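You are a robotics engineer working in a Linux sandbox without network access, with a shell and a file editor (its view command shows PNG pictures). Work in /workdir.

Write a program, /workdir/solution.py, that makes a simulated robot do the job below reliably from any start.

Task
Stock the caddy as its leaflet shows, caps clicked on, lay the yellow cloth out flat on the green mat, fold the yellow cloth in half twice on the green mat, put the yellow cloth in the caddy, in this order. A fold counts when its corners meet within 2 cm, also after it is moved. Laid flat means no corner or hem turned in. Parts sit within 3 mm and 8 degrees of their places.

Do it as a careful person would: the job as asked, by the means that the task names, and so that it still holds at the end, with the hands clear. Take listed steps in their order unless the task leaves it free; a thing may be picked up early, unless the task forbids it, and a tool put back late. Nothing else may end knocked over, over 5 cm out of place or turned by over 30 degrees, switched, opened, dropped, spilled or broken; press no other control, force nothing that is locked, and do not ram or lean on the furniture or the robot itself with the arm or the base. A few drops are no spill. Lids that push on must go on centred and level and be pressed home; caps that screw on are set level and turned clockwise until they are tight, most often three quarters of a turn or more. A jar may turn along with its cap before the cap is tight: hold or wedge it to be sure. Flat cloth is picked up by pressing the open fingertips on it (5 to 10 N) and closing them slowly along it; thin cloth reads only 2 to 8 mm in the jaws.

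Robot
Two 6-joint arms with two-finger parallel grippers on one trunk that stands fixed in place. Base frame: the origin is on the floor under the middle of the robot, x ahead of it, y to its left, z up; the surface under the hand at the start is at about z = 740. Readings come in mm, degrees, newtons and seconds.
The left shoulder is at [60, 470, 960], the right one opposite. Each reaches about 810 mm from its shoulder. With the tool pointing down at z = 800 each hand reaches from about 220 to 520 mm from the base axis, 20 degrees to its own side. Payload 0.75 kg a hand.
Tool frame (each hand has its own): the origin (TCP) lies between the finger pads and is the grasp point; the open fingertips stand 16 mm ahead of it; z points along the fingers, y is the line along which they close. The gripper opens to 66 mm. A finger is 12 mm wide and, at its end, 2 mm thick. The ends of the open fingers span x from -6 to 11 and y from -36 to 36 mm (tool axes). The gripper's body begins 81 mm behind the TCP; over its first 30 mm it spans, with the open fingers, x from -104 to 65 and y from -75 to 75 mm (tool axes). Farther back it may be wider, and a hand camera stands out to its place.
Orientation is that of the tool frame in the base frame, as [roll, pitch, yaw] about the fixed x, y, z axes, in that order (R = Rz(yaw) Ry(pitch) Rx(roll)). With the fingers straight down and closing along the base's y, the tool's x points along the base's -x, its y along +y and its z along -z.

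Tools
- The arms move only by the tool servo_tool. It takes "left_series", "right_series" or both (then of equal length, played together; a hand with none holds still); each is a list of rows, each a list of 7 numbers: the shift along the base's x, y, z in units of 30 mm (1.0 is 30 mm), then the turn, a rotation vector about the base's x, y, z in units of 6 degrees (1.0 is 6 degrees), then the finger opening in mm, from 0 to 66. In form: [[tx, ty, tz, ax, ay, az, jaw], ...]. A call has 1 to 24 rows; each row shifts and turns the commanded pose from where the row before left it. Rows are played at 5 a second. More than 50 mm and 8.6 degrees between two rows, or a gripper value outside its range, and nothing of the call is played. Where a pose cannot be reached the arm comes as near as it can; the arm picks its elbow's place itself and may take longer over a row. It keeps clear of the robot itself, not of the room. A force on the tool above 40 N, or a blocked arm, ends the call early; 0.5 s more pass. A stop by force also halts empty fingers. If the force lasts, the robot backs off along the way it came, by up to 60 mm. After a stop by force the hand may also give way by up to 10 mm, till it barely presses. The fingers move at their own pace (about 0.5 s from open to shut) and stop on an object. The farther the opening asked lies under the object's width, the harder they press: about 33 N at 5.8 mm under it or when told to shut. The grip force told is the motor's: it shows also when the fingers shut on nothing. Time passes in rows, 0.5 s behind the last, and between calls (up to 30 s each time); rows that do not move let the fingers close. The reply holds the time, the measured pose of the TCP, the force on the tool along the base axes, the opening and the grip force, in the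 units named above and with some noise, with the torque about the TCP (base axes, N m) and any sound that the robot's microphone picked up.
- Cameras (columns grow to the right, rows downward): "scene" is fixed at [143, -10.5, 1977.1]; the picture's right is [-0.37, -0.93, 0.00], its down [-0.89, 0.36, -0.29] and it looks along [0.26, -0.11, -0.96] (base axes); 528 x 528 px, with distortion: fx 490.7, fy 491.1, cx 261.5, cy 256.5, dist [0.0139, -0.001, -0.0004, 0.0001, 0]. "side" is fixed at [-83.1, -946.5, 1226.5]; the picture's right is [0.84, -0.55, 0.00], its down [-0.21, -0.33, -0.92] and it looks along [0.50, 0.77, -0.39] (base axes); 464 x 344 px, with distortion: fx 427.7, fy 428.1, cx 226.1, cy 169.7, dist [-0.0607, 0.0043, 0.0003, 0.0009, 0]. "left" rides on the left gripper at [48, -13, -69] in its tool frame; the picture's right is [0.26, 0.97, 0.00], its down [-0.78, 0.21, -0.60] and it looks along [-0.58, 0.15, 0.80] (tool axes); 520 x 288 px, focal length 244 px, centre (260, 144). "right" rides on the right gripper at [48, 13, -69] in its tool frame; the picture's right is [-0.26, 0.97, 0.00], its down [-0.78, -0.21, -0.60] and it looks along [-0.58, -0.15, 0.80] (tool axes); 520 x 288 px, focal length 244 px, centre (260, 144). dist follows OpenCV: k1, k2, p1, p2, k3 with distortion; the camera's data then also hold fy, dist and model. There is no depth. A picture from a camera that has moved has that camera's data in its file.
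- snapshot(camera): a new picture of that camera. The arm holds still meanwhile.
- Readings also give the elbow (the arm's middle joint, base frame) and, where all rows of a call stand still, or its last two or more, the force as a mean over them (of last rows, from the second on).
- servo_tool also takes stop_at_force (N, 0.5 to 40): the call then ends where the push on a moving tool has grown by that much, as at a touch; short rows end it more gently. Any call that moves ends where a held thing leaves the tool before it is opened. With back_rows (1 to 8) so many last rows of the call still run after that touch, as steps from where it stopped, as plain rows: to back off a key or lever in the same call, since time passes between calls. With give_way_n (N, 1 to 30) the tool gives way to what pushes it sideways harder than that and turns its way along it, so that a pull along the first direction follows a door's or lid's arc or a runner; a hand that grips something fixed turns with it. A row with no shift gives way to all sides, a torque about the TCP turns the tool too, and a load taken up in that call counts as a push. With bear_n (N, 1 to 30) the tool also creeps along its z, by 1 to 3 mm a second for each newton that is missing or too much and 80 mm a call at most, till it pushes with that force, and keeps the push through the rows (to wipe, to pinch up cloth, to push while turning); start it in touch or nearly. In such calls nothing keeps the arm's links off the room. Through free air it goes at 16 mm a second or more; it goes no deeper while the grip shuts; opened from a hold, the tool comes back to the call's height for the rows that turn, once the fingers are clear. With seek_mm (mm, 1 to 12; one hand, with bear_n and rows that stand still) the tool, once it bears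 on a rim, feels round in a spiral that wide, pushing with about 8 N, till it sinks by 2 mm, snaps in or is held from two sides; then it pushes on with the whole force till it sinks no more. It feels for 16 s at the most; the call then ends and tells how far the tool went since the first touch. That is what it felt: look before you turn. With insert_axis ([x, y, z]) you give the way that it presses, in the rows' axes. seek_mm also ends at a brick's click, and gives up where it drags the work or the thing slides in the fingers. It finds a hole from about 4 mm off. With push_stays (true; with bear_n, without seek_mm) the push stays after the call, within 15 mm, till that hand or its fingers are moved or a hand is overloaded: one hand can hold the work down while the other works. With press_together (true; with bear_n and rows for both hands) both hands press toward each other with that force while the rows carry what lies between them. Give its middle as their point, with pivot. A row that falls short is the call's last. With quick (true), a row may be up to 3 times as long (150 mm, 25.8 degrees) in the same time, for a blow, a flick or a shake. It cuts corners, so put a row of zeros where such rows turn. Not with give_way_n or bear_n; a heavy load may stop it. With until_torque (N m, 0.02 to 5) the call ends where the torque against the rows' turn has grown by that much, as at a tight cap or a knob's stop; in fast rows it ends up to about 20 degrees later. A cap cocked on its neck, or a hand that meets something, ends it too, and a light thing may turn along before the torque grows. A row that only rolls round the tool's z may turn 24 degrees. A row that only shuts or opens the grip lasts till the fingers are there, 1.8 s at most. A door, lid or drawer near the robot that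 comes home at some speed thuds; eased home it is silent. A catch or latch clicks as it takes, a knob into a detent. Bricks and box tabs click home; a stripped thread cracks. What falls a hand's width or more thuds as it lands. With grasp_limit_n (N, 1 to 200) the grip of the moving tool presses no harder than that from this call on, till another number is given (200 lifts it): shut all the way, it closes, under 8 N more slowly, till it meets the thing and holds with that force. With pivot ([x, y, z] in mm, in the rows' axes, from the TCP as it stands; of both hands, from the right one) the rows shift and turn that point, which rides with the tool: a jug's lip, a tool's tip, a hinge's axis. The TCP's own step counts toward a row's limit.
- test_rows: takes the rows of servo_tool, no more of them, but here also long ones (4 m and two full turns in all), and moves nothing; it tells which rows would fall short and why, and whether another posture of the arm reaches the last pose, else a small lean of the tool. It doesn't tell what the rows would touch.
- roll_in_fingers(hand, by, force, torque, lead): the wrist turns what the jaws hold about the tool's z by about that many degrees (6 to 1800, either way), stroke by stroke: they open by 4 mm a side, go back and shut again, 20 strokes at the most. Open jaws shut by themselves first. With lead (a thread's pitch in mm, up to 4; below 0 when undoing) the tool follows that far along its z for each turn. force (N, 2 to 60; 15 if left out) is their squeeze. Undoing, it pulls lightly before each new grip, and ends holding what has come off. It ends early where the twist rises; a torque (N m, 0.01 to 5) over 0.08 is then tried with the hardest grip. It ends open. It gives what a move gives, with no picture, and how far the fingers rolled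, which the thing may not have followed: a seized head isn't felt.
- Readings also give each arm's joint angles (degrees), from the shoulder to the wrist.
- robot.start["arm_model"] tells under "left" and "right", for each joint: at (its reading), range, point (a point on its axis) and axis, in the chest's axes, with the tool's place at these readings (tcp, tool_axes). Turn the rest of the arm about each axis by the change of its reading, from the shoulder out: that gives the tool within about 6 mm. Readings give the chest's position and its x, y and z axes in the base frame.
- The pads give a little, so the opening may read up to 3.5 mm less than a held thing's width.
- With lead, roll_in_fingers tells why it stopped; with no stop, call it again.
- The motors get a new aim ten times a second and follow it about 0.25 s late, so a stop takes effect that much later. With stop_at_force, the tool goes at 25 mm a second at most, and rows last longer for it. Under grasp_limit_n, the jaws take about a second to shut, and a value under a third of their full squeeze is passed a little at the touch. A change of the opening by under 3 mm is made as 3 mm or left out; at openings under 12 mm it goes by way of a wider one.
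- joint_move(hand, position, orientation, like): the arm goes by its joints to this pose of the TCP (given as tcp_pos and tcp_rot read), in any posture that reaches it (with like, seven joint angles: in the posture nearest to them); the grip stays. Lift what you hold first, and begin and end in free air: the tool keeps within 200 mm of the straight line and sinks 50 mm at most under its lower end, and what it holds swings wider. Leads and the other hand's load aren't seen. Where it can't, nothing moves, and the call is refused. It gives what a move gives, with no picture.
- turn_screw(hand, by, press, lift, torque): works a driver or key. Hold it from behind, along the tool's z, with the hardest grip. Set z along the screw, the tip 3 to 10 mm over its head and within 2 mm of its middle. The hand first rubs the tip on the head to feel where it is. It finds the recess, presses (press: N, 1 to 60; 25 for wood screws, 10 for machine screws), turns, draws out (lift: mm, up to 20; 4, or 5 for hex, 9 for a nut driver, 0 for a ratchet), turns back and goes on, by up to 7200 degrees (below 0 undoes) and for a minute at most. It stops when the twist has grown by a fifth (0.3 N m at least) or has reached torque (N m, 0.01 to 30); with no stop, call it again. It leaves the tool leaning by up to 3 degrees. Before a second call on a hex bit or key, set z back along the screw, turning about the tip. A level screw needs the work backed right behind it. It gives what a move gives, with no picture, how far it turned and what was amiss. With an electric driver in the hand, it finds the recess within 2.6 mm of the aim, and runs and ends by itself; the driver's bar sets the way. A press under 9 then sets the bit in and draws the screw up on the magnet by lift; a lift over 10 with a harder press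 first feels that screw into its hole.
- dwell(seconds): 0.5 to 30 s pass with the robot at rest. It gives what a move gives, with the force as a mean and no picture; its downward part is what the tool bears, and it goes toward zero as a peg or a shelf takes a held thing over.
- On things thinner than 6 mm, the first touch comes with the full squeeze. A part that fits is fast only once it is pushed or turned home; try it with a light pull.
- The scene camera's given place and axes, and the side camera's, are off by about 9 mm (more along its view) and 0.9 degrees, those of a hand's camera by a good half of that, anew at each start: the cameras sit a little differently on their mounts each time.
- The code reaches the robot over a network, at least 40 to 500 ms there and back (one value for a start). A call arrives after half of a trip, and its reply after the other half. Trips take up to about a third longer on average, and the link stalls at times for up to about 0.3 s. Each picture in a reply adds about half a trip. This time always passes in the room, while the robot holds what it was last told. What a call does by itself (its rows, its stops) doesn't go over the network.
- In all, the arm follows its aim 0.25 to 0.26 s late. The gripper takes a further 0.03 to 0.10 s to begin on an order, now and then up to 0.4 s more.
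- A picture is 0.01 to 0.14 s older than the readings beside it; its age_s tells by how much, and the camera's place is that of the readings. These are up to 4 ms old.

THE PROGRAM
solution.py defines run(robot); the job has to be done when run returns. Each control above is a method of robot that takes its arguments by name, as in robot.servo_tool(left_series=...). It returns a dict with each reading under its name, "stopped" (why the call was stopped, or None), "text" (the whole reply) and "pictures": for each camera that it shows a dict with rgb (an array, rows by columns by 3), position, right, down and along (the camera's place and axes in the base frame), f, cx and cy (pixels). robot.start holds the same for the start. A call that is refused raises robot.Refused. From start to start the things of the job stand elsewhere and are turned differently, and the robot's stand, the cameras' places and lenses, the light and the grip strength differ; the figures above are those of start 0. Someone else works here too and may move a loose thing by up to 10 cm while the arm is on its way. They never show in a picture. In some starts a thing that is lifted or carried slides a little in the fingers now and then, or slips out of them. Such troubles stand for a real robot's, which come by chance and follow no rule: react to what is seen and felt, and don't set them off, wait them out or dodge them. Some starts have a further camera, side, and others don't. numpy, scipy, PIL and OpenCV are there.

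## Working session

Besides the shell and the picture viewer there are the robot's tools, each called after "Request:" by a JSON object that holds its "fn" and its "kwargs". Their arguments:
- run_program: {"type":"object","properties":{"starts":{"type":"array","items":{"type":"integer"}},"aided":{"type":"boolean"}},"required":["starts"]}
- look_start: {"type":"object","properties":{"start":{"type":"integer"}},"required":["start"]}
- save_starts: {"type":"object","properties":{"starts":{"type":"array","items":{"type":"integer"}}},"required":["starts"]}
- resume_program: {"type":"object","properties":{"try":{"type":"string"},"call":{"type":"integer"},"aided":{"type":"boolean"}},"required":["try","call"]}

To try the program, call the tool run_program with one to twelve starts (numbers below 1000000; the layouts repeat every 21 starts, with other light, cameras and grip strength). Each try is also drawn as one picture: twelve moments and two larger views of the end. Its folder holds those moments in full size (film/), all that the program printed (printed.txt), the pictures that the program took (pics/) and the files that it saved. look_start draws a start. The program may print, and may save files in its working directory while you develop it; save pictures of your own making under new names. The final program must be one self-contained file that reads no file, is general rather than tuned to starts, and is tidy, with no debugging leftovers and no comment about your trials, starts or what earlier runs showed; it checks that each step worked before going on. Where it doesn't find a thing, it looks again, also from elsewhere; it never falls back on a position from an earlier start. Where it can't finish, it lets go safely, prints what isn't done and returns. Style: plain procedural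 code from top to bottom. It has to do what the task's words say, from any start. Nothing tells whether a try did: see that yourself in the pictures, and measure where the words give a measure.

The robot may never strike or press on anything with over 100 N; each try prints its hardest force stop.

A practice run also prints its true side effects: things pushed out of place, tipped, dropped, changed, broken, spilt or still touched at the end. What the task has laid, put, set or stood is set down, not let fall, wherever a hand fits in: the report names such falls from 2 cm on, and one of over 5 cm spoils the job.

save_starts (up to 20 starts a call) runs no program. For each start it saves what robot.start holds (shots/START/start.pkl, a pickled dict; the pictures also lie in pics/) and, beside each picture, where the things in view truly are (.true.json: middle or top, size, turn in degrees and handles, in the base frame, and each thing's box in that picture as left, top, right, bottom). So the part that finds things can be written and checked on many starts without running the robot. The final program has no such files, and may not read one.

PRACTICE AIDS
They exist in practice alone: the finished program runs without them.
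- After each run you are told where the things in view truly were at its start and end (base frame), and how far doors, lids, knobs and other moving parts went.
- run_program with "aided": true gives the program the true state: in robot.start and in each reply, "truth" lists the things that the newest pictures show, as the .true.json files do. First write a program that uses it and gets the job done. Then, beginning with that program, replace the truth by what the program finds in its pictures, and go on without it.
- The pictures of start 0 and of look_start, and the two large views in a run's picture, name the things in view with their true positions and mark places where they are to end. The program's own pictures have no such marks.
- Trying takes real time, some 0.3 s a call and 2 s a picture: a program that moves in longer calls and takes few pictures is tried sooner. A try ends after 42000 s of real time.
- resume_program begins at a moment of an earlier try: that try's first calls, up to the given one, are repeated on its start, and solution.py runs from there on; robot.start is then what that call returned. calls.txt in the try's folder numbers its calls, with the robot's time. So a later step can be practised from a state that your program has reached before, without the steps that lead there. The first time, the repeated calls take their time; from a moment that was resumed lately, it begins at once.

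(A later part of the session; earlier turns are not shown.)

```bash
cd /workdir && cat src/stock.py src/main.py
```

```text
# ---------------------------------------------------------------- stocking the caddy

HOLES = {"bottle": (101.5, 69.5), "tube": (101.5, 21.7), "brush": (101.5, -20), "puffer": (101.5, -67.3)}
CLOSES = {"lid": "tube", "cap": "bottle"}
SEAT_HEIGHT = {"bottle": 4, "tube": 4, "brush": 4, "puffer": 4, "lid": 76, "cap": 90}  # of the foot, over the mat
ENTRY_HEIGHT = {"bottle": 26, "tube": 26, "brush": 26, "puffer": 26, "lid": 87, "cap": 110}
GRIP_HEIGHT = {"bottle": 60, "tube": 60, "brush": 62, "puffer": 50, "lid": 10, "cap": 12}
GRIP_FORCE = {"bottle": 25, "tube": 20, "brush": 25, "puffer": 28, "lid": 28, "cap": 28}
SQUEEZED = {"puffer": (31, 72)}  # heights between which the grip changes a part's outline
PAD = np.array([4.0, 0, 8])  # the middle of the pads, in the tool's frame
CARRY_HEIGHT = 122.0
PART_VIEWS = {"right": [((380, -430, 1020), 0, -20), ((360, -240, 1020), 20, -22), ((350, -100, 985), 50, -8)],
              "left": [((335, 90, 1010), -45, -22)]}


def seat_of(name):
    return from_caddy(np.array([*HOLES[CLOSES.get(name, name)], SEAT_HEIGHT[name]], float))


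def grip_width(name, across=0):
    if name == "brush":
        return 2 * (section(name, 50)[0] if across else BRUSH_HALF_WIDTH)
    return 2 * section(name, GRIP_HEIGHT[name])[0]


def gripper_pieces(opening):
    """Points all over each finger and each block of the gripper's body, in the tool's frame."""
    fingers = [np.array([[x, side * (opening / 2 + share * min(2 + 0.48 * d, 23)), TIP - d] for d in range(0, 85, 4)
                         for x in np.linspace(max(-0.42 * d, -29), min(10 + 0.27 * d, 27), 3 + d // 10)
                         for share in (0.1, 1)]) for side in (-1, 1)]
    blocks = [(np.linspace(-32, 22, 5), np.linspace(-76, 76, 13), (-68, -97)),
              (np.linspace(35, 66, 3), np.linspace(-5, 28, 3), (-66, -90)),
              (np.linspace(-106, -40, 5), np.linspace(-48, 48, 7), (-92, -135))]
    return fingers + [np.vstack([grid(xs, ys, z) for z in zs]) for xs, ys, zs in blocks]


def clearance(points, but=None):
    """The least distance from these points to the caddy, its leaflet and the parts."""
    local = to_caddy(points)
    gaps = [np.max(np.abs(local) - CADDY_HIGH, 1), S["leaflet"] + 0.3 * local[:, 2] - points[:, 0]]
    for name, foot in [*S["feet"].items(), *((name, seat_of(name)) for name in S["seated"])]:
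        if name not in (but, CLOSES.get(but)):
            heights, radii, _ = zip(*PROFILES[name])
            z = points[:, 2] - foot[2]
            radius = BRUSH_HALF_WIDTH if name == "brush" else np.interp(z, heights, radii)
            gaps.append(np.maximum(np.linalg.norm((points - foot)[:, :2], axis=1) - radius, z - heights[-1]))
    return np.min(gaps)


def strain(hand, pose):
    """How awkward a pose is for an arm: 0 when easy, over 100 when out of the question."""
    q, span = joints_at(hand, pose), wrist_span(hand, pose)
    return (200 * (not within_limits(hand, q) or span > 594) + max(0, span - 560) / 4 + max(0, 30 - abs(q[4]))
            + max(0, abs(q[3]) - 40) / 4 + max(0, abs(q[5]) - 110) / 4)


def would_reach(hand, poses):
    last, rows = tool_pose(hand), []
    for pose in poses:
        rows.append([*((pose[0] - last[0]) / 30).tolist(), *(turn_vector(pose[1] @ last[1].T) / 6).tolist(), OPEN])
        last = pose
    return not any("fall short" in key for key in call("test_rows", **{hand + "_series": rows}))


def grip_pose(name, foot, azimuth, lean):
    return pose_with(PAD, foot + GRIP_HEIGHT[name] * UP, tool_frame(azimuth, lean))


def grip_cost(name, foot, azimuth, lean, opening, rise):
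    pose = grip_pose(name, foot, azimuth, lean)
    points = np.vstack(gripper_pieces(opening)) @ pose[1].T + pose[0]
    to_heap = np.linalg.norm(points[points[:, 2] < TABLE + 35, None, :2] - S["heap"][:, :2], axis=2)
    return (max(strain("right", pose), strain("right", shifted(pose, rise * UP)))
            + 4 * max(0, 7 - clearance(points, name)) + max(0, 12 - np.min(to_heap, initial=99))
            + abs(wrap(azimuth - radial("right", foot))) / 40)


def plan_grips(name, foot, yaw):
    """Ways to carry a part to its seat, best first: lean, azimuth at the pick, azimuth at the seat, width held."""
    seat, plans = seat_of(name), []
    for lean in (0, 8, 14, 20, 26, 32, 38, 44):
        if name == "brush":
            pairs = [(yaw + k + flip, S["caddy"][2] + k, grip_width(name, k)) for k in (0, 90, -90) for flip in (-180, 0, 180)]
        else:
            azimuth = min(range(-45, 91, 15), key=lambda a: grip_cost(name, seat, a, lean, grip_width(name) + 6, 50))
            pairs = [(a, azimuth, grip_width(name)) for a in radial("right", foot) + np.arange(-90, 91, 15)]
        plans += [(grip_cost(name, foot, pick, lean, width + 16, CARRY_HEIGHT) + abs(lean - 18) / 6
                   + grip_cost(name, seat, place, lean, width + 6, 50), lean, pick, place, width)
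                  for pick, place, width in pairs]
    dbg("plans", [np.round(p, 1).tolist() for p in sorted(plans)[:2]])
    return [plan[1:] for plan in sorted(plans) if plan[0] < 200]


def note_heap(views):
    """Notes where on the mat the crumpled cloth lies."""
    places = grid(np.arange(250, 720, 10), S["caddy"][1] + np.arange(-200, 520, 10), TABLE + 4)
    free = np.array([sample(view["free"], project(view, places), order=0) for view in views])
    cloth = np.array([sample(colour_map(view, "cloth"), project(view, places)) for view in views])
    S["heap"] = places[(cloth * free).sum(0) > 0.75 * free.sum(0) + 0.2]


def note_parts(views):
    for name in PROFILES:
        if name not in S["seated"]:
            foot, score = search_part(name, views)
            dbg("seen", name, foot, round(score, 2))
            S["feet"].pop(name, None)
            if score > 0.25:
                S["feet"][name] = foot
    note_heap(views)


def survey(hand):
    return [look_from(hand, (np.array(place, float), tool_frame(azimuth, lean))) for place, azimuth, lean in PART_VIEWS[hand]]


def rise(hand, z):
    pose = tool_pose(hand)
    if pose[0][2] < z:
        go(hand, (at(pose[0], z), pose[1]))


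def descend(hand, pose, stages):
    """Comes down on a pose in stages, each of which puts right what the last one missed."""
    for height in stages:
        if not go(hand, shifted(pose, height * UP), step=26):
            return False
    return True


def pick_part(name, attempt):
    """Takes a standing part. Returns its pose in the tool's frame and the yaw it is to get, or None."""
    foot = S["feet"][name]
    middle = foot + height_of(name) / 2 * UP
    azimuth, least = radial("right", foot) + (0, 30, -30)[attempt % 3], max(0.38 - 0.04 * attempt, 0.26)
    first = look_from("right", viewpoint("right", middle, azimuth, 5, 200, 890))
    foot, score = search_part(name, [first], foot, 15)
    x, fit = fit_standing(name, [first], foot)
    dbg("first", name, x, round(score, 2), round(fit, 2))
    if score < 0.25 or fit < least:
        return None
    foot = S["feet"][name] = at(x, TABLE)
    for lean, azimuth, place, width in plan_grips(name, foot, x[2])[:8]:
        grip = grip_pose(name, foot, azimuth, lean)
        above = shifted(grip, (height_of(name) + 32 - GRIP_HEIGHT[name]) * UP)
        high = at(grip[0], max(890, above[0][2])), grip[1]
        if would_reach("right", [high, grip]):
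            break
    else:
        return None
    swing({"right": high})
    go("right", above, above)
    second = look("right")
    (x2, fit), yaw = fit_part(name, [second], standing, np.array([8, 8, 10.0]), x, (14, 8, 4, 2.5)), x[2]
    x, both = fit_part(name, [first, second], standing, np.array([8, 8, 10.0]), x2, (4, 2.5))
    dbg("second", x2, round(fit, 2), x, round(both, 2), lean, round(azimuth), place)
    if fit < least:
        return None
    if name == "brush":
        azimuth += x[2] - yaw
    grip = grip_pose(name, at(x, TABLE), azimuth, lean)
    S["jaw"]["right"] = min(width + 16, OPEN)
    if not descend("right", grip, (30, 12, 0)):
        return None
    dbg("off", tool_pose("right")[0] - grip[0])
    still(["right"], [0], grasp_limit_n=GRIP_FORCE[name])
    dbg("width", reading("right", "gripper_width"), reading("right", "grasp_force"))
    if abs(reading("right", "gripper_width") - width + 1.5) > 7:
        still(["right"], [min(width + 16, OPEN)])
        return None
    p, R = tool_pose("right")
    yaw = x[2] if name == "brush" else azimuth
    held = (at(x, TABLE) - p) @ R * [1, 0, 1], R.T @ turn([0, 0, yaw])
    return held, yaw + place - azimuth - S["caddy"][2]


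def tool_for(held, foot, yaw):
    return pose_with(held[0], foot, turn([0, 0, yaw]) @ held[1].T)


def held_pose(held):
    p, R = tool_pose("right")
    return p + R @ held[0], R @ held[1]


def blanked(view, pieces, margin):
    """The view with these convex pieces, each a set of points, left out."""
    hidden = np.zeros(view["free"].shape, np.uint8)
    for points in pieces:
        cv2.fillConvexPoly(hidden, cv2.convexHull(np.clip(project(view, points), -3000, 3000).astype(np.int32)), 1)
    return dict(view, free=view["free"] * (1 - cv2.dilate(hidden, np.ones((2 * margin + 1,) * 2, np.uint8))))


def without(view, poses):
    """The view with these parts, given with their poses, left out."""
    stacks = [rings(name, 20) @ R.T + p for name, (p, R) in poses.items()]
    return blanked(view, [np.vstack(pair) for stack in stacks for pair in zip(stack, stack[1:])], 3)


def without_gripper(view, hand, margin):
    if view["name"] == hand:
        return view
    p, R = tool_pose(hand)
    return blanked(view, [points @ R.T + p for points in gripper_pieces(reading(hand, "gripper_width"))], margin)


def in_front(view, pose, but=None):
    """The poses of the seated parts that are nearer to the camera than a pose."""
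    poses = {name: (seat_of(name), turn([0, 0, S["caddy"][2]])) for name in S["seated"] if name != but}
    distance = np.linalg.norm((pose[0] - view["t"])[:2])
    return {name: other for name, other in poses.items()
            if np.linalg.norm((other[0] - view["t"])[:2]) < distance - 20 or CLOSES.get(name, "") == but}


def hole_rims():
    """Samples of the rims of the rack's empty holes, in the caddy's frame."""
    out = [np.zeros((0, 9))]
    for name in set(HOLES) - set(S["seated"]):
        corners = rings(name)[0] + 0.5 * np.array([towards(a) for a in np.arange(0, 360, 7.5)])
        if name == "brush":
            corners = np.array([[7.5, 13.5, 0], [-7.5, 13.5, 0], [-7.5, -13.5, 0], [7.5, -13.5, 0]])
        corners = corners[::2 if name != "brush" else 1] + at(HOLES[name], RACK_HIGH[2])
        out += [line_samples(a, b, np.cross(unit(b - a), UP), 2.5) for a, b in zip(corners, np.roll(corners, -1, 0))]
    return np.vstack(out)


def sunk(pose):
    """The heights on a part that the rack hides."""
    return -1, TABLE + RACK_HIGH[2] + 2 - pose[0][2]


def rack_edges(view, radius):
    """Edges of the caddy, of its empty holes and of the parts that stand in it, all placed in the room."""
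    upright = turn([0, 0, S["caddy"][2]])
    seated = {name: (seat_of(name), upright) for name in S["seated"]}
    bare = without(view, seated)
    points, pixels, normals = caddy_edges(bare, radius)
    edges = [(from_caddy(points), pixels, normals)]
    rims = hole_rims()
    rims = np.c_[from_caddy(rims[:, :3]), rims[:, 3:6] @ upright.T, rims[:, 6:] @ upright.T]
    if len(rims):
        pixels, normals, found = find_edges(bare, np.minimum(brightness(view), 90), rims, radius, 5)
        edges.append((rims[found, :3], pixels[found], normals[found]))
    for name, pose in seated.items():
        points, pixels, normals = part_edges(without(view, in_front(view, pose, name)), name, pose, radius,
                                             sunk(pose))[0]
        edges.append((points @ upright.T + pose[0], pixels, normals))
    return [np.vstack(column) for column in zip(*edges)]


def sight(name, held):
    """Sees the held part and the rack with both hands' cameras, and notes if the caddy has crept.

    Returns how the part lies in the fingers; the same with the arm's own error added, to steer by; and how much of the
    part's outline agrees."""
    still(["right"], [0])
    views, (p, R) = [look(hand) for hand in HANDS], tool_pose("right")
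    grip = held[0] + held[1][:, 2] * GRIP_HEIGHT[name]

    def in_tool(x):
        turned = turn([x[15], x[16], 0]) @ held[1] @ turn([0, 0, x[17]])
        return grip + x[12:15] - turned[:, 2] * GRIP_HEIGHT[name], turned

    def scene(x):
        fitted = [dict(view, R=view["R"] @ turn(y[:3]), t=view["t"] + y[3:] - at(x[18:], 0))
                  for view, y in zip(views, (x[:6], x[6:12]))]
        swivel = fitted[1]["R"] @ views[1]["R"].T
        foot, axes = in_tool(x)
        return fitted, (fitted[1]["t"] + swivel @ (p + R @ foot - views[1]["t"]), swivel @ R @ axes)

    def errors(x):
        fitted, (foot, axes) = scene(x)
        return (np.concatenate([edge_errors(view, *edges) for view, edges in zip(fitted, rack)]),
                np.concatenate([edge_errors(view, e[0] @ axes.T + foot, *e[1:]) for view, (e, _) in zip(fitted, part)]))

    start = x = np.r_[S.get("drift", np.zeros(12)), np.zeros(8)]
    drift = 1.0 if "drift" in S else 3.0
    spread = np.r_[[0.3] * 3, [2 * drift] * 3, [0.2] * 3, [drift] * 3, 2, 0.7, 3, 1.5, 4, 2.5, 1, 1]
    for radius in (10, 6, 4, 2.5, 2.5):
        fitted, pose = scene(x)
        rack = [rack_edges(without(without_gripper(view, "right", 4), {name: pose}), radius) for view in fitted]
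        part = [part_edges(without(without_gripper(view, "right", 0), in_front(view, pose)), name, pose, radius, hidden)
                for view, hidden in zip(fitted, (sunk(pose), SQUEEZED.get(name, sunk(pose))))]
        x = least_squares(lambda x: np.r_[0.5 * softened(np.concatenate(errors(x)), radius / 4), (x - start) / spread],
                          x, x_scale=spread, max_nfev=8).x
    fit = (np.abs(errors(x)[1]) < 1.3).sum() / max(sum(count for _, count in part), 25)
    S["drift"], S["caddy"] = x[:12] * np.repeat([0, 1, 0, 1], 3), S["caddy"] + at(x[18:], 0)
    S["FIT"], (foot, axes) = scene(np.r_[x[:18], 0, 0])
    dbg("sight", x, round(fit, 2), [len(e[0]) for e in rack], [len(e[0][0]) for e in part], name,
        "EST", foot + axes[:, 2] * height_of(name) / 2 - seat_of(name) - height_of(name) / 2 * UP, round(tilt(axes)), "TRUE", true_off(name))
    return in_tool(x), ((foot - p) @ R, R.T @ axes), fit


def tilt(axes):
    return np.degrees(np.arccos(min(axes[2, 2], 1.0)))


def caddy_agreement(view):
    """The share of the caddy's visible outline that is found where the caddy is thought to be."""
    view = without(without_gripper(view, "right", 5), {name: standing([*seat_of(name)[:2], 0]) for name in S["seated"]})
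    fitted, edges = fitted_to_caddy(view, (8, 4, 2.5), (0.4, 0.4, 0.4, 3, 3, 3))
    outline = from_caddy(box_outline(CADDY_LOW, CADDY_HIGH, to_caddy(view["t"]), 6)[:, :3])
    moved = np.linalg.norm(fitted["t"] - view["t"])
    share = len(edges[0]) / max(sample(view["free"], project(fitted, outline), order=0).sum(), 20)
    dbg("caddy agrees", round(share, 2), round(moved, 1))
    return share if moved < 9 else 0


def find_caddy(hand):
    """Finds the caddy anew after it has been moved."""
    middle = from_caddy(np.zeros(3))
    views = [without_gripper(look_from(hand, viewpoint(hand, middle, radial(hand, middle) + azimuth, 10, 450)), "right", 5)
             for azimuth in (-15, 5)]
    caddy = max((search_caddy(view, S["caddy"], 120) for view in views), key=lambda found: found[1])[0]
    for radius in (12, 8, 4, 2.5):
        edges = [caddy_edges(view, radius, caddy) for view in views]
        caddy = least_squares(lambda x: softened(np.concatenate(
            [edge_errors(view, from_caddy(e[0], x), *e[1:]) for view, e in zip(views, edges)] + [0.01 * (x - caddy)]),
            radius / 4), caddy).x
    dbg("caddy", S["caddy"], "->", caddy)
    S["caddy"] = caddy


def watch(name):
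    """Brings the left hand's camera to bear on a part's seat, making sure of the caddy's place."""
    for attempt in range(2):
        target = at(seat_of(name), TABLE + 0.5 * ENTRY_HEIGHT[name] + 20)
        view = look_from("left", viewpoint("left", target, radial("left", target) + 7, 24, 320, 920))
        if attempt or caddy_agreement(view) > 0.4:
            return
        find_caddy("left")


def mouth_of(name):
    """The mouth of a part's seat, and axes there: outwards from the shoulder, leftwards and up."""
    mouth = at(seat_of(name), TABLE + ENTRY_HEIGHT[name])
    return mouth, turn([0, 0, radial("right", mouth)])


def off_mouth(name, steer):
    mouth, axes = mouth_of(name)
    dbg("   at", (held_pose(steer)[0] - mouth) @ axes, reading("right", "contact_force"), S["sounds"])
    return (held_pose(steer)[0] - mouth) @ axes


def lead_foot(name, steer, *offsets, step=9):
    """Shifts the tool so that the held part's foot passes through these offsets from the mouth of its seat."""
    now, axes = off_mouth(name, steer), mouth_of(name)[1]
    go("right", *[shifted(tool_pose("right"), axes @ (offset - now)) for offset in np.array(offsets)], step=step, rest=1)
    return off_mouth(name, steer)


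def upright_at(name, held, yaw, offset):
    mouth, axes = mouth_of(name)
    return tool_for(held, mouth + axes @ offset, yaw + S["caddy"][2])


def insert(name, steer, yaw):
    """Lowers the part into its seat and pushes it home. False if it has met the rim instead.

    A part for the rack lands a little short and slides outwards until it sinks in; a cap comes straight down."""
    depth, short = ENTRY_HEIGHT[name] - SEAT_HEIGHT[name], 0 if name in CLOSES else -2.5
    S["sounds"] = ""
    lead_foot(name, steer, (short - 2, -1, 6))
    for _ in range(3):
        off = lead_foot(name, steer, (short, 0, 2))
        if abs(off[0] - short) < 1.6 and abs(off[1]) < 0.7:
            break
    off = lead_foot(name, steer, (short, 0, -2), (short / 2, 0, -3.5), (0, 0, -5))
    if off[2] > -3:
        off = lead_foot(name, steer, (0, -1.5, -3), (0, 1.5, -3), (0, 0, -3.5))
    if off[2] > -3:
        return False
    for height in (-0.6 * depth, -depth, -depth):
        if off[2] > 2 - depth:
            go("right", upright_at(name, steer, yaw, (0, 0, height)), step=9, rest=1)
            off = off_mouth(name, steer)
    if name in CLOSES and off[2] > 5 - depth:
        off = lead_foot(name, steer, *[(*(4 * towards(a)[:2]), off[2]) for a in range(0, 361, 60)], (0, 0, off[2] - 2))
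    if off[2] > 6 - depth:
        return False
    for force in (12, 19, 26, 32) if name in CLOSES else (4,):
        if "snap" not in S["sounds"]:
            press(["right"], force)
            off_mouth(name, steer)
    press(["right"], 0)
    return name not in CLOSES or "snap" in S["sounds"]


def is_seated(name, steer):
    foot, axes = held_pose(steer)
    off = foot - seat_of(name)
    return np.linalg.norm(off[:2]) < 5.5 and off[2] < 11 and tilt(axes) < 8


def seat_part(name, held, yaw):
    """Brings the held part over its seat and sets it in. Returns how it lies in the fingers, and True if it is in."""
    go("right", upright_at(name, held, yaw, (-45, -20, CARRY_HEIGHT - ENTRY_HEIGHT[name])), step=30)
    watch(name)
    steer, aims = held, [(0, 0), (0, 0), (0, -2), (0, 2), (2, 0), (-2, 0), (1, -3.5), (1, 3.5)]
    for attempt in range(11):
        if reading("right", "gripper_width") < 4 or not aims:
            break
        off = off_mouth(name, steer)
        if off[2] < 5:
            lead_foot(name, steer, (*off[:2], 18), step=20)
        go("right", *[upright_at(name, steer, yaw, offset) for offset in ((-26, -12, 26), (-10, -5, 13))], step=20)
        held, steer, fit = sight(name, held)
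        if fit < 0.35 - 0.01 * attempt or off_mouth(name, steer)[2] < 6 or tilt(held_pose(steer)[1]) > 3.5 + attempt / 3:
            continue
        aim = mouth_of(name)[1] @ at(aims.pop(0), 0) @ tool_pose("right")[1]
        if insert(name, (steer[0] - aim, steer[1]), yaw):
            held, steer, fit = sight(name, held)
            if name in CLOSES or fit > 0.3 and is_seated(name, steer):
                return held, True
    return held, False


def carry_height(held):
    go("right", shifted(tool_pose("right"), (TABLE + CARRY_HEIGHT - held_pose(held)[0][2]) * UP), step=30)


def release(name):
    still(["right"], [min(max(reading("right", "gripper_width"), grip_width(name)) + 12, OPEN)])
    go("right", shifted(tool_pose("right"), (height_of(name) - GRIP_HEIGHT[name] + 35) * UP), step=20)


def set_part(name, held, yaw):
    """Carries the held part to its seat and sets it in. If it will not go in, it is stood back where it was."""
    foot, axes = held_pose(held)
    S["feet"].pop(name)
    carry_height(held)
    held, seated = seat_part(name, held, yaw)
    if seated:
        release(name)
        S["seated"].append(name)
    elif reading("right", "gripper_width") > 4:
        swing({"left": PARKED["left"]})
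        carry_height(held)
        pose = tool_for(held, at(foot, TABLE), heading(axes[:, 0]))
        descend("right", pose, (CARRY_HEIGHT, 30, 10, 0))
        release(name)
    return seated


def stock(name):
    for attempt in range(6):
        rise("right", 890)
        if attempt or name not in S["feet"]:
            note_parts(survey("right"))
        got = name in S["feet"] and pick_part(name, attempt)
        done = got and set_part(name, *got)
        swing({"left": PARKED["left"]})
        if done:
            return
    raise Stuck(f"the {name} could not be put in its place")

# ---------------------------------------------------------------- the job

def prepare():
    """Finds the caddy, calibrates both arms and the scene camera on it, and finds the parts."""
    swing(PARKED, OPEN)
    S["caddy"], views = search_caddy(look("scene"))[0], []
    for hand in ("right", "left"):
        for _ in range(3):
            seen, fitting = calibrate(hand, hand == "right")
            if fitting >= 3:
                break
        if fitting < 2:
            raise Stuck("the caddy was not found")
        views += seen + survey(hand)
        swing({hand: PARKED[hand]})
    S["leaflet"] = S["caddy"][0] + 158
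    learn_scene()
    note_parts(views)


def run(robot):
    begin(robot)
    try:
        prepare()
        for name in PROFILES:
            stock(name)
        rise("right", 930)
        stow_cloth()
        print("The caddy is stocked, and the cloth lies folded in it.")
    except Stuck as problem:
        left_over = [name for name in PROFILES if name not in S["seated"]] + ["cloth"]
        print(f"Not finished: {problem}. Still to be put in the caddy: {', '.join(left_over)}.")
    try:
        for hand in HANDS:
            rise(hand, 930)
        swing(PARKED, OPEN)
    except Stuck as problem:
        print(f"The hands could not be drawn back: {problem}.")
```

```bash
cd /workdir && cat src/cloth.py src/motion.py src/survey.py
```

```text
# ---------------------------------------------------------------- seeing the cloth

SIDE = 294.0
CELL = 1.5
LEFTWARD = {"left": 1, "right": -1}
HEAPED, FLAT = (2, 12, 24, 36), (2,)  # the heights at which the cloth is looked for


def learn_scene():
    """Puts the scene camera right on the caddy, and finds the mat's front edge with it."""
    raw = look("scene")
    fits = [fitted_to_caddy(view, (6, 4, 2.5)) for view in aimed_at_caddy(raw, 2.5, 3)]
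    view = max(fits, key=lambda fit: len(fit[1][0]))[0]
    S["model"]["scene"] = np.r_[turn_vector(raw["R"].T @ view["R"]), raw["R"].T @ (view["t"] - raw["t"])]
    learn_colour_cast("scene", [view])
    xs, ys = S["caddy"][0] + np.arange(-330, -140), S["caddy"][1] + np.arange(-100, 400, 20)
    places = np.dstack([*np.meshgrid(xs, ys), np.full((len(ys), len(xs)), TABLE)])
    mat = ndimage.minimum_filter1d(sample(mat_colour(view), project(view, places)) > 0.5, 9)
    S["front"] = np.percentile([xs[row.argmax()] - 4 for row in mat if row.any()], 30)
    dbg("scene", S["model"]["scene"], [len(f[1][0]) for f in fits], S["front"], S["caddy"])


def on_mat(depth, aside):
    """The place on the mat so far behind its front edge and so far left of the caddy's middle."""
    return np.array([S["front"] + depth, S["caddy"][1] + aside, TABLE])


def cloth_chart(views, middle, heights, reach=330):
    """The table seen from above round a place: which cells hold the cloth, and where the first cell lies.

    A cell holds it if, at one of the heights, no view shows the mat there and one shows cloth; two must higher up."""
    steps = np.arange(-reach, reach, CELL)
    places = np.dstack([*np.meshgrid(middle[0] + steps, middle[1] + steps), np.full((len(steps),) * 2, TABLE)])
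    maps = [np.dstack([(1 + colour_map(view, colour)) * view["free"] for colour in ("cloth", "mat")]).astype(np.float32)
            for view in views]
    cloth = 0
    for height in heights:
        seen = np.sort([cv2.remap(both, project(view, places + height * UP).astype(np.float32), None, cv2.INTER_LINEAR) - 1
                        for view, both in zip(views, maps)], 0)[-2:]
        agreed = seen[-1 if height == heights[0] else 0, ..., 0]
        cloth = np.maximum(cloth, np.minimum(agreed, 1 - seen[-1, ..., 1]))
    labels, count = ndimage.label(ndimage.binary_closing((cloth > 0.35) & (places[..., 0] > S["front"]), iterations=2))
    largest = 1 + np.argmax(np.bincount(labels.ravel(), minlength=2)[1:])
    return ndimage.binary_fill_holes(labels == largest), places[0, 0]


def depth_map(chart):
    """A function that tells how far points lie inside the cloth's outline."""
    depth = CELL * (ndimage.distance_transform_edt(chart[0]) - ndimage.distance_transform_edt(~chart[0]))
    return lambda points: sample(depth, (points - chart[1])[..., :2] / CELL, -99.0)


def area_of(chart):
    """The cloth's outline as a share of its whole area."""
    return chart[0].sum() * (CELL / SIDE)**2


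def middle_of(chart):
    return chart[1] + CELL * at(ndimage.center_of_mass(chart[0])[::-1], 0)


def outline_of(chart):
    """Points 2 mm apart round the cloth, anticlockwise."""
    contour = max(cv2.findContours(chart[0].astype(np.uint8), cv2.RETR_EXTERNAL, cv2.CHAIN_APPROX_NONE)[0], key=len)
    points = chart[1] + CELL * np.c_[ndimage.gaussian_filter1d(contour[::-1, 0] + 0.0, 1, axis=0, mode="wrap"), np.zeros(len(contour))]
    way = np.r_[0, np.cumsum(np.linalg.norm(np.diff(points, axis=0), axis=1))]
    return np.column_stack([np.interp(np.arange(0, way[-1], 2), way, column) for column in points.T])


def tips_of(outline):
    """The outline's points that stick out: index, and how unlike a clean corner each is."""
    def arms(reach):
        return [(np.roll(outline, k, 0) - outline) / np.linalg.norm(np.roll(outline, k, 0) - outline, axis=1)[:, None]
                for k in (-reach, reach)]

    angles = [np.degrees(np.arctan2(np.cross(a, b)[:, 2], (a * b).sum(1))) % 360 for a, b in map(arms, (7, 14, 26))]
    sharpness = (angles[0] + angles[1]) / 2
    found = np.flatnonzero((sharpness == ndimage.minimum_filter1d(sharpness, 25, mode="wrap")) & (sharpness < 166))
    return [(i, np.mean([max(angle[i] - 97, 0.6 * (87 - angle[i]), 0) for angle in angles])) for i in found]


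def rectangle_of(outline):
    """The corners, anticlockwise, of the four straight sides that fit an outline, and how far each lies off it."""
    corners = np.c_[cv2.boxPoints(cv2.minAreaRect(outline[:, :2].astype(np.float32))), np.full(4, TABLE)]
    corners = corners[np.argsort([heading(corner - corners.mean(0)) for corner in corners])]
    for width in (25, 8):
        lines = []
        for a, b in zip(corners, np.roll(corners, -1, 0)):
            share, off = (outline - a) @ (b - a) / np.sum((b - a)**2), np.cross(unit(b - a), outline - a)[:, 2]
            near = (np.abs(share - 0.5) < 0.44) & (np.abs(off) < width)
            slope, start = np.polyfit(share[near], off[near], 1) if near.sum() > 15 else (0, 0)
            ends = [[*(end + by * np.cross(UP, unit(b - a)))[:2], 1] for end, by in ((a, start), (b, start + slope))]
            lines.append(np.cross(*ends))
        meets = np.cross(np.roll(lines, 1, 0), lines)
        corners = np.c_[meets[:, :2] / meets[:, 2:], np.full(4, TABLE)]
    rim = np.vstack([np.linspace(a, b, 60, endpoint=False) for a, b in zip(corners, np.roll(corners, -1, 0))])
    gaps = np.linalg.norm(rim[:, None] - outline, axis=2)
    return corners, max(gaps.min(1).max(), gaps.min(0).max())


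def sides_of(corners):
    return np.linalg.norm(np.roll(corners, -1, 0) - corners, axis=1)


def overlook(hand, middle):
    """The cost and pose for a hand's camera to have the whole cloth in view between the fingers, from its own side."""
    camera, options = camera_in_tool(hand), []
    for azimuth in range(26, 111, 14):
        for lean in range(-8, 21, 7):
            for distance in (400, 450, 500):
                R = tool_frame(-azimuth * LEFTWARD[hand], lean)
                aim = middle - R @ [30, 24 * LEFTWARD[hand], 0]
                pose = pose_with(camera["t"] + distance * camera["R"][:, 2], aim, R)
                options.append((strain(hand, pose) + abs(azimuth - 82) / 5 + abs(lean) / 3 + abs(distance - 480) / 12, pose))
    return min(options, key=lambda option: option[0])


def find_cloth():
    """Looks at the cloth with the scene camera and the hands' cameras. Returns the views and its middle."""
    swing(PARKED, OPEN)
    views = [look("scene")]
    for search in (None, on_mat(200, 300), on_mat(200, 560), on_mat(170, 0)):
        if search is not None:
            hand = "left" if search[1] > S["caddy"][1] + 100 else "right"
            views.append(look_from(hand, overlook(hand, search)[1]))
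        chart = cloth_chart(views, on_mat(250, 270), (10,), 520)
        if area_of(chart) > 0.05:
            break
    else:
        raise Stuck("the cloth is nowhere to be seen")
    middle = middle_of(chart)
    for _ in range(2):
        options = {hand: overlook(hand, middle) for hand in HANDS}
        hands = [hand for hand in HANDS if options[hand][0] < 150]
        swing({hand: options[hand][1] if hand in hands else PARKED[hand] for hand in HANDS}, OPEN)
        views += [look(hand) for hand in hands]
        aimed, middle = middle, middle_of(cloth_chart(views, middle, (10,)))
        if np.linalg.norm(middle - aimed) < 14:
            break
    return views, middle


def shows_cloth(places):
    """The share of these places at which the scene camera sees the cloth."""
    view = look("scene")
    return sample(colour_map(view, "cloth"), project(view, places)).mean()


def has_moved(views, middle, hands):
    """True if these hands' cameras now see bare mat where the views showed the cloth."""
    before = ndimage.binary_erosion(cloth_chart(views, middle, HEAPED)[0], iterations=7)
    now = cloth_chart(views + [look(hand) for hand in hands], middle, HEAPED)[0]
    dbg("lost", round((before & ~now).sum() * CELL**2))
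    return (before & ~now).sum() * CELL**2 > 400


# ---------------------------------------------------------------- handling the cloth

FINGERTIP = np.array([5.0, 0, TIP])
PINCH_OPENING = 50.0
SHUT = 1.0  # the opening asked for on cloth: a harder squeeze would crease it
GRIPPER = np.vstack(gripper_pieces(PINCH_OPENING))
LEVEL_HOLD = {hand: tool_frame(-87 * side, 6) for hand, side in LEFTWARD.items()}  # for an edge held from left to right


def tip_pose(place, azimuth, lean):
    """The pose that puts the lowest part of the fingers' ends at a place."""
    return pose_with(FINGERTIP + [np.clip(lean / 3, -5, 5), 0, 0], place, tool_frame(azimuth, lean))


def tip_of(hand):
    p, R = tool_pose(hand)
    return p + R @ FINGERTIP


def holds(hand):
    return SHUT + 0.6 < reading(hand, "gripper_width") < 25


def effort(hand, pose):
    """How awkward a pose is for an arm, and how near the stocked caddy: 0 when easy, over 100 when out of the question."""
    cost = strain(hand, pose) + 6 * max(0, joints_at(hand, pose)[1] - 63)
    return cost if cost > 100 else cost + 12 * max(0, 10 - clearance(GRIPPER @ pose[1].T + pose[0]))


def stance(hand, places, azimuth):
    """How awkward it is to have the fingertips at these places with this azimuth, and the best lean for it."""
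    return min((lean / 4 + max(effort(hand, tip_pose(place, azimuth, lean)) for place in places), lean) for lean in range(0, 41, 5))


def keep_apart(poses):
    """True if the two grippers keep clear of each other at these poses."""
    clouds = [GRIPPER[::3] @ R.T + p for p, R in poses.values()]
    return np.linalg.norm(clouds[0][:, None] - clouds[1], axis=2).min() > 45


def hover(poses, opening):
    return swing({hand: shifted(pose, 110 * UP) for hand, pose in poses.items()}, opening)


def touch_down(poses, force):
    """Brings the fingertips down on the cloth and has them bear on it. False if something was in the way."""
    return all(follow({hand: [shifted(pose, height * UP)] for hand, pose in poses.items()}, step=26)
               for height in (28, 10, 1)) and press(poses, force)


def lift_off(hands, by=110):
    follow({hand: [shifted(tool_pose(hand), by * UP)] for hand in hands}, step=30)


def close_on_cloth(hands):
    """Closes the fingers slowly and gently. True if all these hands then hold something."""
    jaws = np.arange(SHUT, max(S["jaw"][hand] for hand in hands) - 3, 4)[::-1]
    send({hand: np.array([[*(-0.004 * UP), 0, 0, 0, jaw] for jaw in jaws]) for hand in hands}, grasp_limit_n=12)
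    still(hands, [SHUT] * 2)
    dbg("pinch", [(h, tip_of(h), reading(h, "gripper_width")) for h in hands])
    return all(holds(hand) for hand in hands)


def pinch(poses, force=7):
    """Presses the open fingertips on the cloth at these poses and closes them along it. True if all hold it."""
    return touch_down(poses, force) and close_on_cloth(poses)


def shift_with_fingers(hand, shift, jaws, **options):
    """Shifts the tool evenly, keeping its push, while the fingers go through these openings."""
    pose, q = tool_pose(hand), true_joints(hand)
    shares = np.linspace(0, 1, len(jaws) + 1)[1:]
    rows = rows_for(hand, [joints_at(hand, shifted(pose, share * shift), q) for share in shares], S["push"][hand])
    rows[:, 6], S["jaw"][hand] = jaws, jaws[-1]
    send({hand: rows}, **options)


def let_go(hands, opening=34, rise=110):
    """Opens the fingers and draws them back along their own line."""
    still(hands, np.linspace(12, opening, 4))
    follow({hand: [shifted(tool_pose(hand), -25 * tool_pose(hand)[1][:, 2])] for hand in hands}, step=14)
    lift_off(hands, rise)


def slide(strokes, force=6):
    """Presses shut fingertips on the cloth and draws it along. A stroke is a list of places for a hand."""
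    starts = {}
    for hand, stroke in strokes.items():
        (cost, lean), azimuth = min((stance(hand, stroke, radial(hand, stroke[0]) + by), radial(hand, stroke[0]) + by)
                                    for by in (0, 25, -25, 50, -50))
        if cost < 150:
            starts[hand] = tip_pose(stroke[0], azimuth, lean)
    if starts and hover(starts, 0):
        if touch_down(starts, force):
            follow({hand: [shifted(tool_pose(hand), place - strokes[hand][0]) for place in strokes[hand][1:]] for hand in starts},
                   step=8, push=-force * UP)
            dbg("slid", [(h, tip_of(h) - strokes[h][-1]) for h in starts])
        lift_off(starts)


def held_line():
    """The middle of the line between both hands' fingertips, the yaw square to it, and half its length."""
    left, right = tip_of("left"), tip_of("right")
    return (left + right) / 2, wrap(heading(left - right) - 90), np.linalg.norm(left - right) / 2


def stretch():
    """Draws the hands apart until the cloth between them holds them back."""
    for step in range(16):
        _, yaw, before = held_line()
        done = follow({hand: [shifted(tool_pose(hand), 7 * side * towards(yaw + 90))] for hand, side in LEFTWARD.items()})
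        half = held_line()[2]
        if not done or step and half - before < 4.5 or half > 0.62 * SIDE:
            break
    dbg("stretched", step, round(2 * half))


def carried(hand, place, R):
    """A pose with the fingertips at a place, tipped away from the shoulder as far as the arm's reach asks."""
    across = np.cross(towards(radial(hand, place)), UP)
    for by in range(0, 60, 2):
        pose = pose_with(FINGERTIP, place, turn(by * across) @ R)
        if wrist_span(hand, pose) < 578:
            break
    return pose


def line_poses(middle, yaw, half, frames=LEVEL_HOLD):
    """Poses for both hands at the ends of a line (its middle, the yaw square to it, half its length), tipped clear of each other."""
    for by in range(0, 46, 3):
        poses = {hand: carried(hand, middle + side * half * towards(yaw + 90), turn(-side * by * towards(yaw)) @ frames[hand])
                 for hand, side in LEFTWARD.items()}
        if keep_apart(poses):
            break
    return poses


def carry(stations, step=28):
    """Leads both hands through stations, each of which has a pose for either."""
    return follow({hand: [station[hand] for station in stations] for hand in HANDS}, step=step)


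def trail(end, direction, length, tilt=0, run_up=0):
    """The way, with the fingers' tilt, that lays down what hangs so far from the fingertips and ends at a place.

    Over the run-up only the hem touches and is drawn along."""
    return [(end - back * direction + height * UP, share * tilt) for back, height, share in (
        (1.1 * length + run_up, length + 25, 0), (1.08 * length + run_up, length, 0), (0.88 * length, 0.82 * length, 0.3),
        (0.45 * length, 0.34 * length + 8, 0.8), (0.18 * length, 0.1 * length + 16, 1), (0, 20, 1))]


def set_down(hands):
    """Lowers whatever these hands hold of the cloth onto the mat, and lets go."""
    for hand in hands:
        if holds(hand):
            (_, R), tip, goal = tool_pose(hand), tip_of(hand), on_mat(150, 280 + 70 * LEFTWARD[hand])
            if tip[2] > TABLE + 30:
                go(hand, *[carried(hand, at(goal, z), tool_frame(radial(hand, goal), 0)) for z in (max(tip[2], TABLE + 150), TABLE + 35)], step=28)
        let_go([hand])
        swing({hand: PARKED[hand]}, OPEN)
# ---------------------------------------------------------------- moving the arms

PLAY = np.array([0.05, 0.55, 0.45, 0.15, 0.15, 0.0])  # how far each joint trails its command through friction
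STIFFNESS = np.array([5.0, 5, 4, 2.5, 2, 2.5])  # N m for each degree that a joint is held back


class Stuck(Exception):
    """The step at hand cannot be carried on."""


def call(tool, **arguments):
    try:
        reply = getattr(S["robot"], tool)(**arguments)
    except S["robot"].Refused as refusal:
        raise Stuck(f"{tool} was refused: {refusal}")
    if "time" in reply:
        S["reading"] = reply
    return reply


def reading(hand, name):
    return S["reading"][f"{hand}_{name}"]


def read_joints(hand):
    mirror = 1 if hand == "right" else -1
    return np.delete(reading(hand, "joint angles"), 2) * np.array([mirror, 1, 1, mirror, 1, mirror])


def tool_pose(hand):
    """Where the tool truly is: the readings with the calibration applied."""
    q, model = read_joints(hand), S["model"][hand]
    p, R = chain(hand, q + model[:6])[2]
    return p + model[6:9] + reading(hand, "tcp_pos") - chain(hand, q)[2][0], R


def true_joints(hand):
    return joints_at(hand, tool_pose(hand), read_joints(hand))


def joints_at(hand, pose, near=None):
    return joints_for(hand, (pose[0] - S["model"][hand][6:9], pose[1]), near)


def wrist_span(hand, pose):
    return np.linalg.norm(pose[0] - HAND_LENGTH * pose[1][:, 2] - SHOULDER[hand] - S["model"][hand][6:9])


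def reachable(hand, pose):
    return within_limits(hand, joints_at(hand, pose))


def command_for(hand, q):
    """The pose to ask for so that the joints stand at q, against their friction and the push that is wanted."""
    axes, points, (tcp, _) = chain(hand, q)
    give = np.cross(axes, tcp - points) @ S["push"][hand] / 1000 / STIFFNESS
    return chain(hand, q - S["model"][hand][:6] + PLAY * S["play"][hand] + give)[2]


def rows_for(hand, joints, push=None):
    """Rows that lead a hand from where it is through these joint angles, building up a push (N) on the way."""
    q, rows = true_joints(hand), []
    last = command_for(hand, q)
    pushes = np.linspace(S["push"][hand], np.zeros(3) if push is None else push, len(joints) + 1)[1:]
    for goal, S["push"][hand] in zip(joints, pushes):
        S["play"][hand] = np.clip(S["play"][hand] + (goal - q) / 0.15, -1, 1)
        q, pose = goal, command_for(hand, goal)
        rows.append(np.r_[(pose[0] - last[0]) / 30, turn_vector(pose[1] @ last[1].T) / 6, S["jaw"][hand]])
        last = pose
    return np.array(rows)


def send(rows, **options):
    """Plays rows for one hand or both. True if all of them ran."""
    count = len(next(iter(rows.values())))
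    split = {hand: [] for hand in rows}
    for i in range(count):
        parts = max(int(max(np.linalg.norm(r[i, :3]) * 30 / 49, np.linalg.norm(r[i, 3:6]) * 6 / 8.4)) + 1
                    for r in rows.values())
        for hand, r in rows.items():
            split[hand] += [[float(v) for v in (*(r[i, :6] / parts), r[i, 6])]] * parts
    for first in range(0, len(next(iter(split.values()))), 24):
        series = {hand + "_series": r[first:first + 24] for hand, r in split.items()}
        reply = call("servo_tool", **series, **options)
        S["sounds"] += " ".join(str(value) for key, value in reply.items() if "sound" in key or "heard" in key)
        if reply["stopped"] or any("out of reach" in key for key in reply):
            dbg("STOP", reply["stopped"], [(k, v) for k, v in reply.items() if "out of reach" in k])
            for hand in rows:
                S["play"][hand], S["push"][hand] = np.zeros(6), np.zeros(3)
            return False
    return True


def steps_between(a, b, step):
    turned = np.linalg.norm(turn_vector(b[1] @ a[1].T))
    return int(max(np.linalg.norm(b[0] - a[0]) / step, turned / min(7.0, step / 3))) + 1


def follow(paths, step=38.0, jaws=None, rest=0, push=None, **options):
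    """Moves hands in straight lines through their lists of poses, in time with each other, then rests for some rows."""
    S["jaw"].update(jaws or {})
    last = {hand: tool_pose(hand) for hand in paths}
    joints = {hand: [true_joints(hand)] for hand in paths}
    for goals in zip(*paths.values()):
        goals = dict(zip(paths, goals))
        count = max(steps_between(last[hand], goals[hand], step) for hand in paths)
        for hand in paths:
            for k in range(1, count + 1):
                joints[hand].append(joints_at(hand, blend(last[hand], goals[hand], k / count), joints[hand][-1]))
        last = goals
    return send({hand: rows_for(hand, q[1:] + q[-1:] * rest, push) for hand, q in joints.items()}, **options)


def go(hand, *poses, jaw=None, **options):
    return follow({hand: poses}, jaws=None if jaw is None else {hand: jaw}, **options)


def sweep(goals):
    """Moves hands by their joints, straight from where these stand to where they must. True if all rows ran."""
    ends = {hand: (true_joints(hand), joints_at(hand, pose)) for hand, pose in goals.items()}
    count = 1
    for hand, (a, b) in ends.items():
        way = [chain(hand, a + (b - a) * s)[2] for s in np.linspace(0, 1, 7)]
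        count = max(count, int(6 * max(max(np.linalg.norm(v[0] - u[0]) / 44,
                                           np.linalg.norm(turn_vector(v[1] @ u[1].T)) / 7.8)
                                       for u, v in zip(way, way[1:]))) + 1)
    shares = np.arange(1, count + 1)[:, None] / count
    return send({hand: rows_for(hand, a + (b - a) * shares) for hand, (a, b) in ends.items()})


def swing(goals, jaw=None):
    """Moves hands through free air by their joints, which also unwinds the wrists. True if they have got there."""
    def astray(hand):
        return np.abs(true_joints(hand) - joints_at(hand, goals[hand])).max()

    if jaw is not None:
        S["jaw"].update({hand: jaw for hand in goals})
    if goals and not sweep(goals):
        for hand in [*goals, *goals]:
            if astray(hand) > 4:
                sweep({hand: goals[hand]})
    for hand in goals:
        if astray(hand) > 25:
            q = joints_at(hand, goals[hand]) - S["model"][hand][:6]
            p, R = chain(hand, q)[2]
            mirror = 1 if hand == "right" else -1
            like = np.insert(q * np.array([mirror, 1, 1, mirror, 1, mirror]), 2, 0.0)
            try:
                call("joint_move", hand=hand, position=p.tolist(), like=like.tolist(),
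                     orientation=Rotation.from_matrix(R).as_euler("xyz", degrees=True).tolist())
            except Stuck:
                return False
    return all(astray(hand) < 8 for hand in goals)


def press(hands, force):
    """Has hands that touch something bear straight down on it with this force, without sliding."""
    return send({hand: rows_for(hand, [true_joints(hand)] * 3, -force * UP) for hand in hands})


def still(hands, jaws, **options):
    """Rows that only work the fingers, one for each opening in `jaws`."""
    for hand in hands:
        S["jaw"][hand] = jaws[-1]
    return send({hand: np.c_[np.zeros((len(jaws), 6)), jaws] for hand in hands}, **options)


def shifted(pose, by):
    return pose[0] + by, pose[1]


def pose_with(point, place, R):
    """The pose that brings a point given in the tool's frame to a place."""
    return place - R @ point, R


# ---------------------------------------------------------------- looking round

PARKED = {"left": (np.array([375.0, 430, 1010]), tool_frame(-15, 0)),
          "right": (np.array([375.0, -480, 1010]), tool_frame(0, 0))}
# Views of the caddy: azimuth from the line from the shoulder, lean, distance, and the point looked at (caddy's x).
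CALIBRATION_VIEWS = {"right": [(-20, 0, 440, 0), (-55, 0, 400, 0), (-25, 15, 300, 80), (10, 20, 320, 70),
                               (30, 0, 360, 20), (-5, -20, 380, 0)],
                     "left": [(0, 8, 450, 0), (-30, 15, 420, 0), (-8, 28, 390, 20), (9, 12, 420, 40)]}


def radial(hand, point):
    return heading(point[:2] - SHOULDER[hand][:2])


def viewpoint(hand, target, azimuth, lean, distance, lowest=905.0):
    """A reachable pose from which the hand's camera has `target` between the fingers."""
    camera = camera_in_tool(hand)
    for _ in range(30):
        pose = pose_with(camera["t"] + distance * camera["R"][:, 2], target, tool_frame(azimuth, lean))
        if pose[0][2] < lowest:
            distance += 12
        elif np.linalg.norm(pose[0] - HAND_LENGTH * pose[1][:, 2] - SHOULDER[hand]) > 575:
            lean, distance = lean + 2, distance + 4
        elif pose[0][0] < 270 or not reachable(hand, pose):
            lean -= 3
        else:
            break
    return pose


def look_from(hand, pose):
    swing({hand: pose}, OPEN)
    return look(hand)


def calibrate(hand, free_caddy):
    views = []
    for azimuth, lean, distance, x in CALIBRATION_VIEWS[hand]:
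        target = from_caddy(np.array([x, 0.0, 10.0]))
        views.append(look_from(hand, viewpoint(hand, target, radial(hand, target) + azimuth, lean, distance)))
        if free_caddy and len(views) == 1:
            S["caddy"] = search_caddy(views[0])[0]
    return calibrate_from(hand, views, free_caddy)
```

```bash
cd /workdir && cat exp/g1.py exp/g2.py exp/h1.py build.py devlog.py lint.py ed.py
```

```text
NAMES=dict(bottle='blue spray bottle',tube='swab tube',brush='yellow dusting brush',puffer='red air puffer',cap='orange spray cap',lid='green swab lid')
KNOWN={}
def remember():
    for t in LOG.truth or []: KNOWN[t['name']]=t
def true_off(name):
    t,c=true(NAMES[name]),true('white cleaning')
    if t and c: return (np.array(t['centre'])-c['centre'])[:2]-HOLES[CLOSES.get(name,name)],t['centre'][2]-height_of(name)/2-740-SEAT_HEIGHT[name],t.get('tilt')
def W(p):
    return from_caddy(np.array(p,float)-at(KNOWN['c0'],TABLE),KNOWN['caddy0'])
def report(tag):
    remember(); c=KNOWN.get('yellow cloth')
    if c and 'c0' in KNOWN: dbg(tag,W(c['own_corners']).round().astype(int).tolist(),c['lies_open'],c['top_z'],[reading(h,'gripper_width') for h in HANDS])
    else: dbg(tag,[[0,0,740]],0,740)
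def shots():
    look('scene')
    try: look('side')
    except Stuck: pass
def setup(robot):
    begin(robot); remember(); prepare(); remember()
    if 'white cleaning caddy' in KNOWN: KNOWN['c0']=KNOWN['white cleaning caddy']['centre'][:2]; KNOWN['caddy0']=S['caddy'].copy()
def run(robot):
    setup(robot)
    k=int(robot.start['left_tcp_pos'][0]*10)%2
    S.update(rounds=13, asym=(0,22)[k], slacks=lambda a:{1:(1.5,99,99,99,99)[a],2:99}); print('asym',S['asym'])
    for name in PROFILES:
        try: stock(name)
        except Stuck as e: print(e)
        dbg("DONE", name, true_off(name))
    rise("right", 930); print('stocked',S['seated'])
    try: stow_cloth(); print('stowed')
    except Stuck as e: print(e)
    swing(PARKED,OPEN); look_from('right', viewpoint('right', from_caddy(np.array([-29., 0, 10])), 10, 25, 380)); report('END')
def run(robot):
    quick_prepare(robot); learn_scene(); S['seated'] = list(PROFILES)
    S.update(until=520, slack={1: 4, 2: 99})
    try:
        while not (again_until(fold_first, spread_cloth(), spread_cloth)
                   and again_until(fold_second, see_folded(1), lambda: see_folded(1))): dbg('fold: AGAIN')
        again_until(put_in_caddy, see_folded(2), lambda: see_folded(2))
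        see_folded(2)
    except Stuck as e: print(e)
    swing(PARKED, OPEN); shots(); report('END')
import sys,pickle,base64
args=sys.argv[1:];extra=''
if '--resume' in args:
    i=args.index('--resume');rest=args[i+1:];args=args[:i];sts=[]
    for run,n in zip(rest[::2],map(int,rest[1::2])):
        with open(f'/workdir/runs/{run}/state.pkl','rb') as f:
            while True:
                try: k,v=pickle.load(f)
                except EOFError: break
                if k<=n: st=v
        sts.append((float([l for l in open(f'/workdir/runs/{run}/calls.txt') if l.split()[0]==str(n)][0].split()[1]),st))
    extra=f'\n_STATE={base64.b64encode(pickle.dumps(sts))!r}\n'
s=''.join(open(f).read()+'\n' for f in args)+extra+open('/workdir/devlog.py').read()
compile(s,'solution.py','exec')
open('/workdir/solution.py','w').write(s)

# ---- dev logging (not part of the final program)
import pickle as _pk
class _Log:
    def __init__(s, r):
        s._r = r; s.Refused = r.Refused; s.start = r.start; s.n = 0; s.truth = r.start.get('truth'); s.t = 0
        s._g = open('state.pkl', 'wb'); s._f = open('log.pkl', 'wb'); s._w('start', {}, r.start)
    def _w(s, name, kw, rep):
        _pk.dump((s.n, name, kw, rep), s._f); s._f.flush()
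    def __getattr__(s, name):
        f = getattr(s._r, name)
        def g(**kw):
            rep = f(**kw); s.n += 1
            if rep.get('truth'): s.truth = rep['truth']
            s.t = rep.get('time', s.t)
            s._w(name, kw, rep)
            _pk.dump((s.n, ({k: v for k, v in S.items() if k not in ('robot', 'fingers', 'FIT', 'views', 'slacks')}, globals().get('KNOWN'))), s._g); s._g.flush()
            return rep
        return g
_run = run
def run(robot):
    import builtins
    lg = _Log(robot)
    globals()['LOG'] = lg
    globals()['print'] = lambda *a, **k: builtins.print('[%d %.0fs]' % (lg.n, lg.t), *a, flush=True, **k)
    np.set_printoptions(precision=1, suppress=True, linewidth=200)
    _run(lg)
def dbg(*a):
    import builtins
    with open('dbg.txt','a') as f: builtins.print('[%d %.0fs]' % (LOG.n, LOG.t), *a, file=f)
def true(name):
    for t in LOG.truth or []:
        if name in t['name']: return t
def restore(robot):
    import base64
    st, known = min(_pk.loads(base64.b64decode(_STATE)), key=lambda e: abs(e[0] - robot.start['time']))[1]
    S.clear(); S.update(st); S['robot'] = robot
    if 'time' in robot.start: S['reading'] = robot.start
    if known: KNOWN.update(known)
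import ast,builtins,sys,symtable
src=open(sys.argv[1] if len(sys.argv)>1 else 'solution.py').read()
top=symtable.symtable(src,'s','exec');defined={s.get_name() for s in top.get_symbols() if s.is_assigned() or s.is_imported() or s.is_namespace()}
used=set()
def walk(t):
    for s in t.get_symbols():
        if s.is_referenced() and (s.is_global() or t is top):
            used.add(s.get_name())
            if s.get_name() not in defined and not hasattr(builtins,s.get_name()) and s.get_name()!='LOG': print('undefined',s.get_name(),'in',t.get_name())
    for c in t.get_children(): walk(c)
walk(top)
if len(sys.argv)>1: print('unused',sorted(defined-used))
import collections,ast as _a
_c=collections.Counter(n.name for n in _a.parse(open('solution.py').read()).body if isinstance(n,_a.FunctionDef))
print('duplicates',[k for k,v in _c.items() if v>1 and k not in('run',)])
def sub(p,a,b,n=1):
    s=open(p).read(); assert s.count(a)>=1,(p,a[:50]); open(p,'w').write(s.replace(a,b) if n==0 else s.replace(a,b,n))
def between(p,a,b,new):
    s=open(p).read(); i=s.index(a); j=s.index(b,i) if b else len(s); open(p,'w').write(s[:i]+new+s[j:])
```

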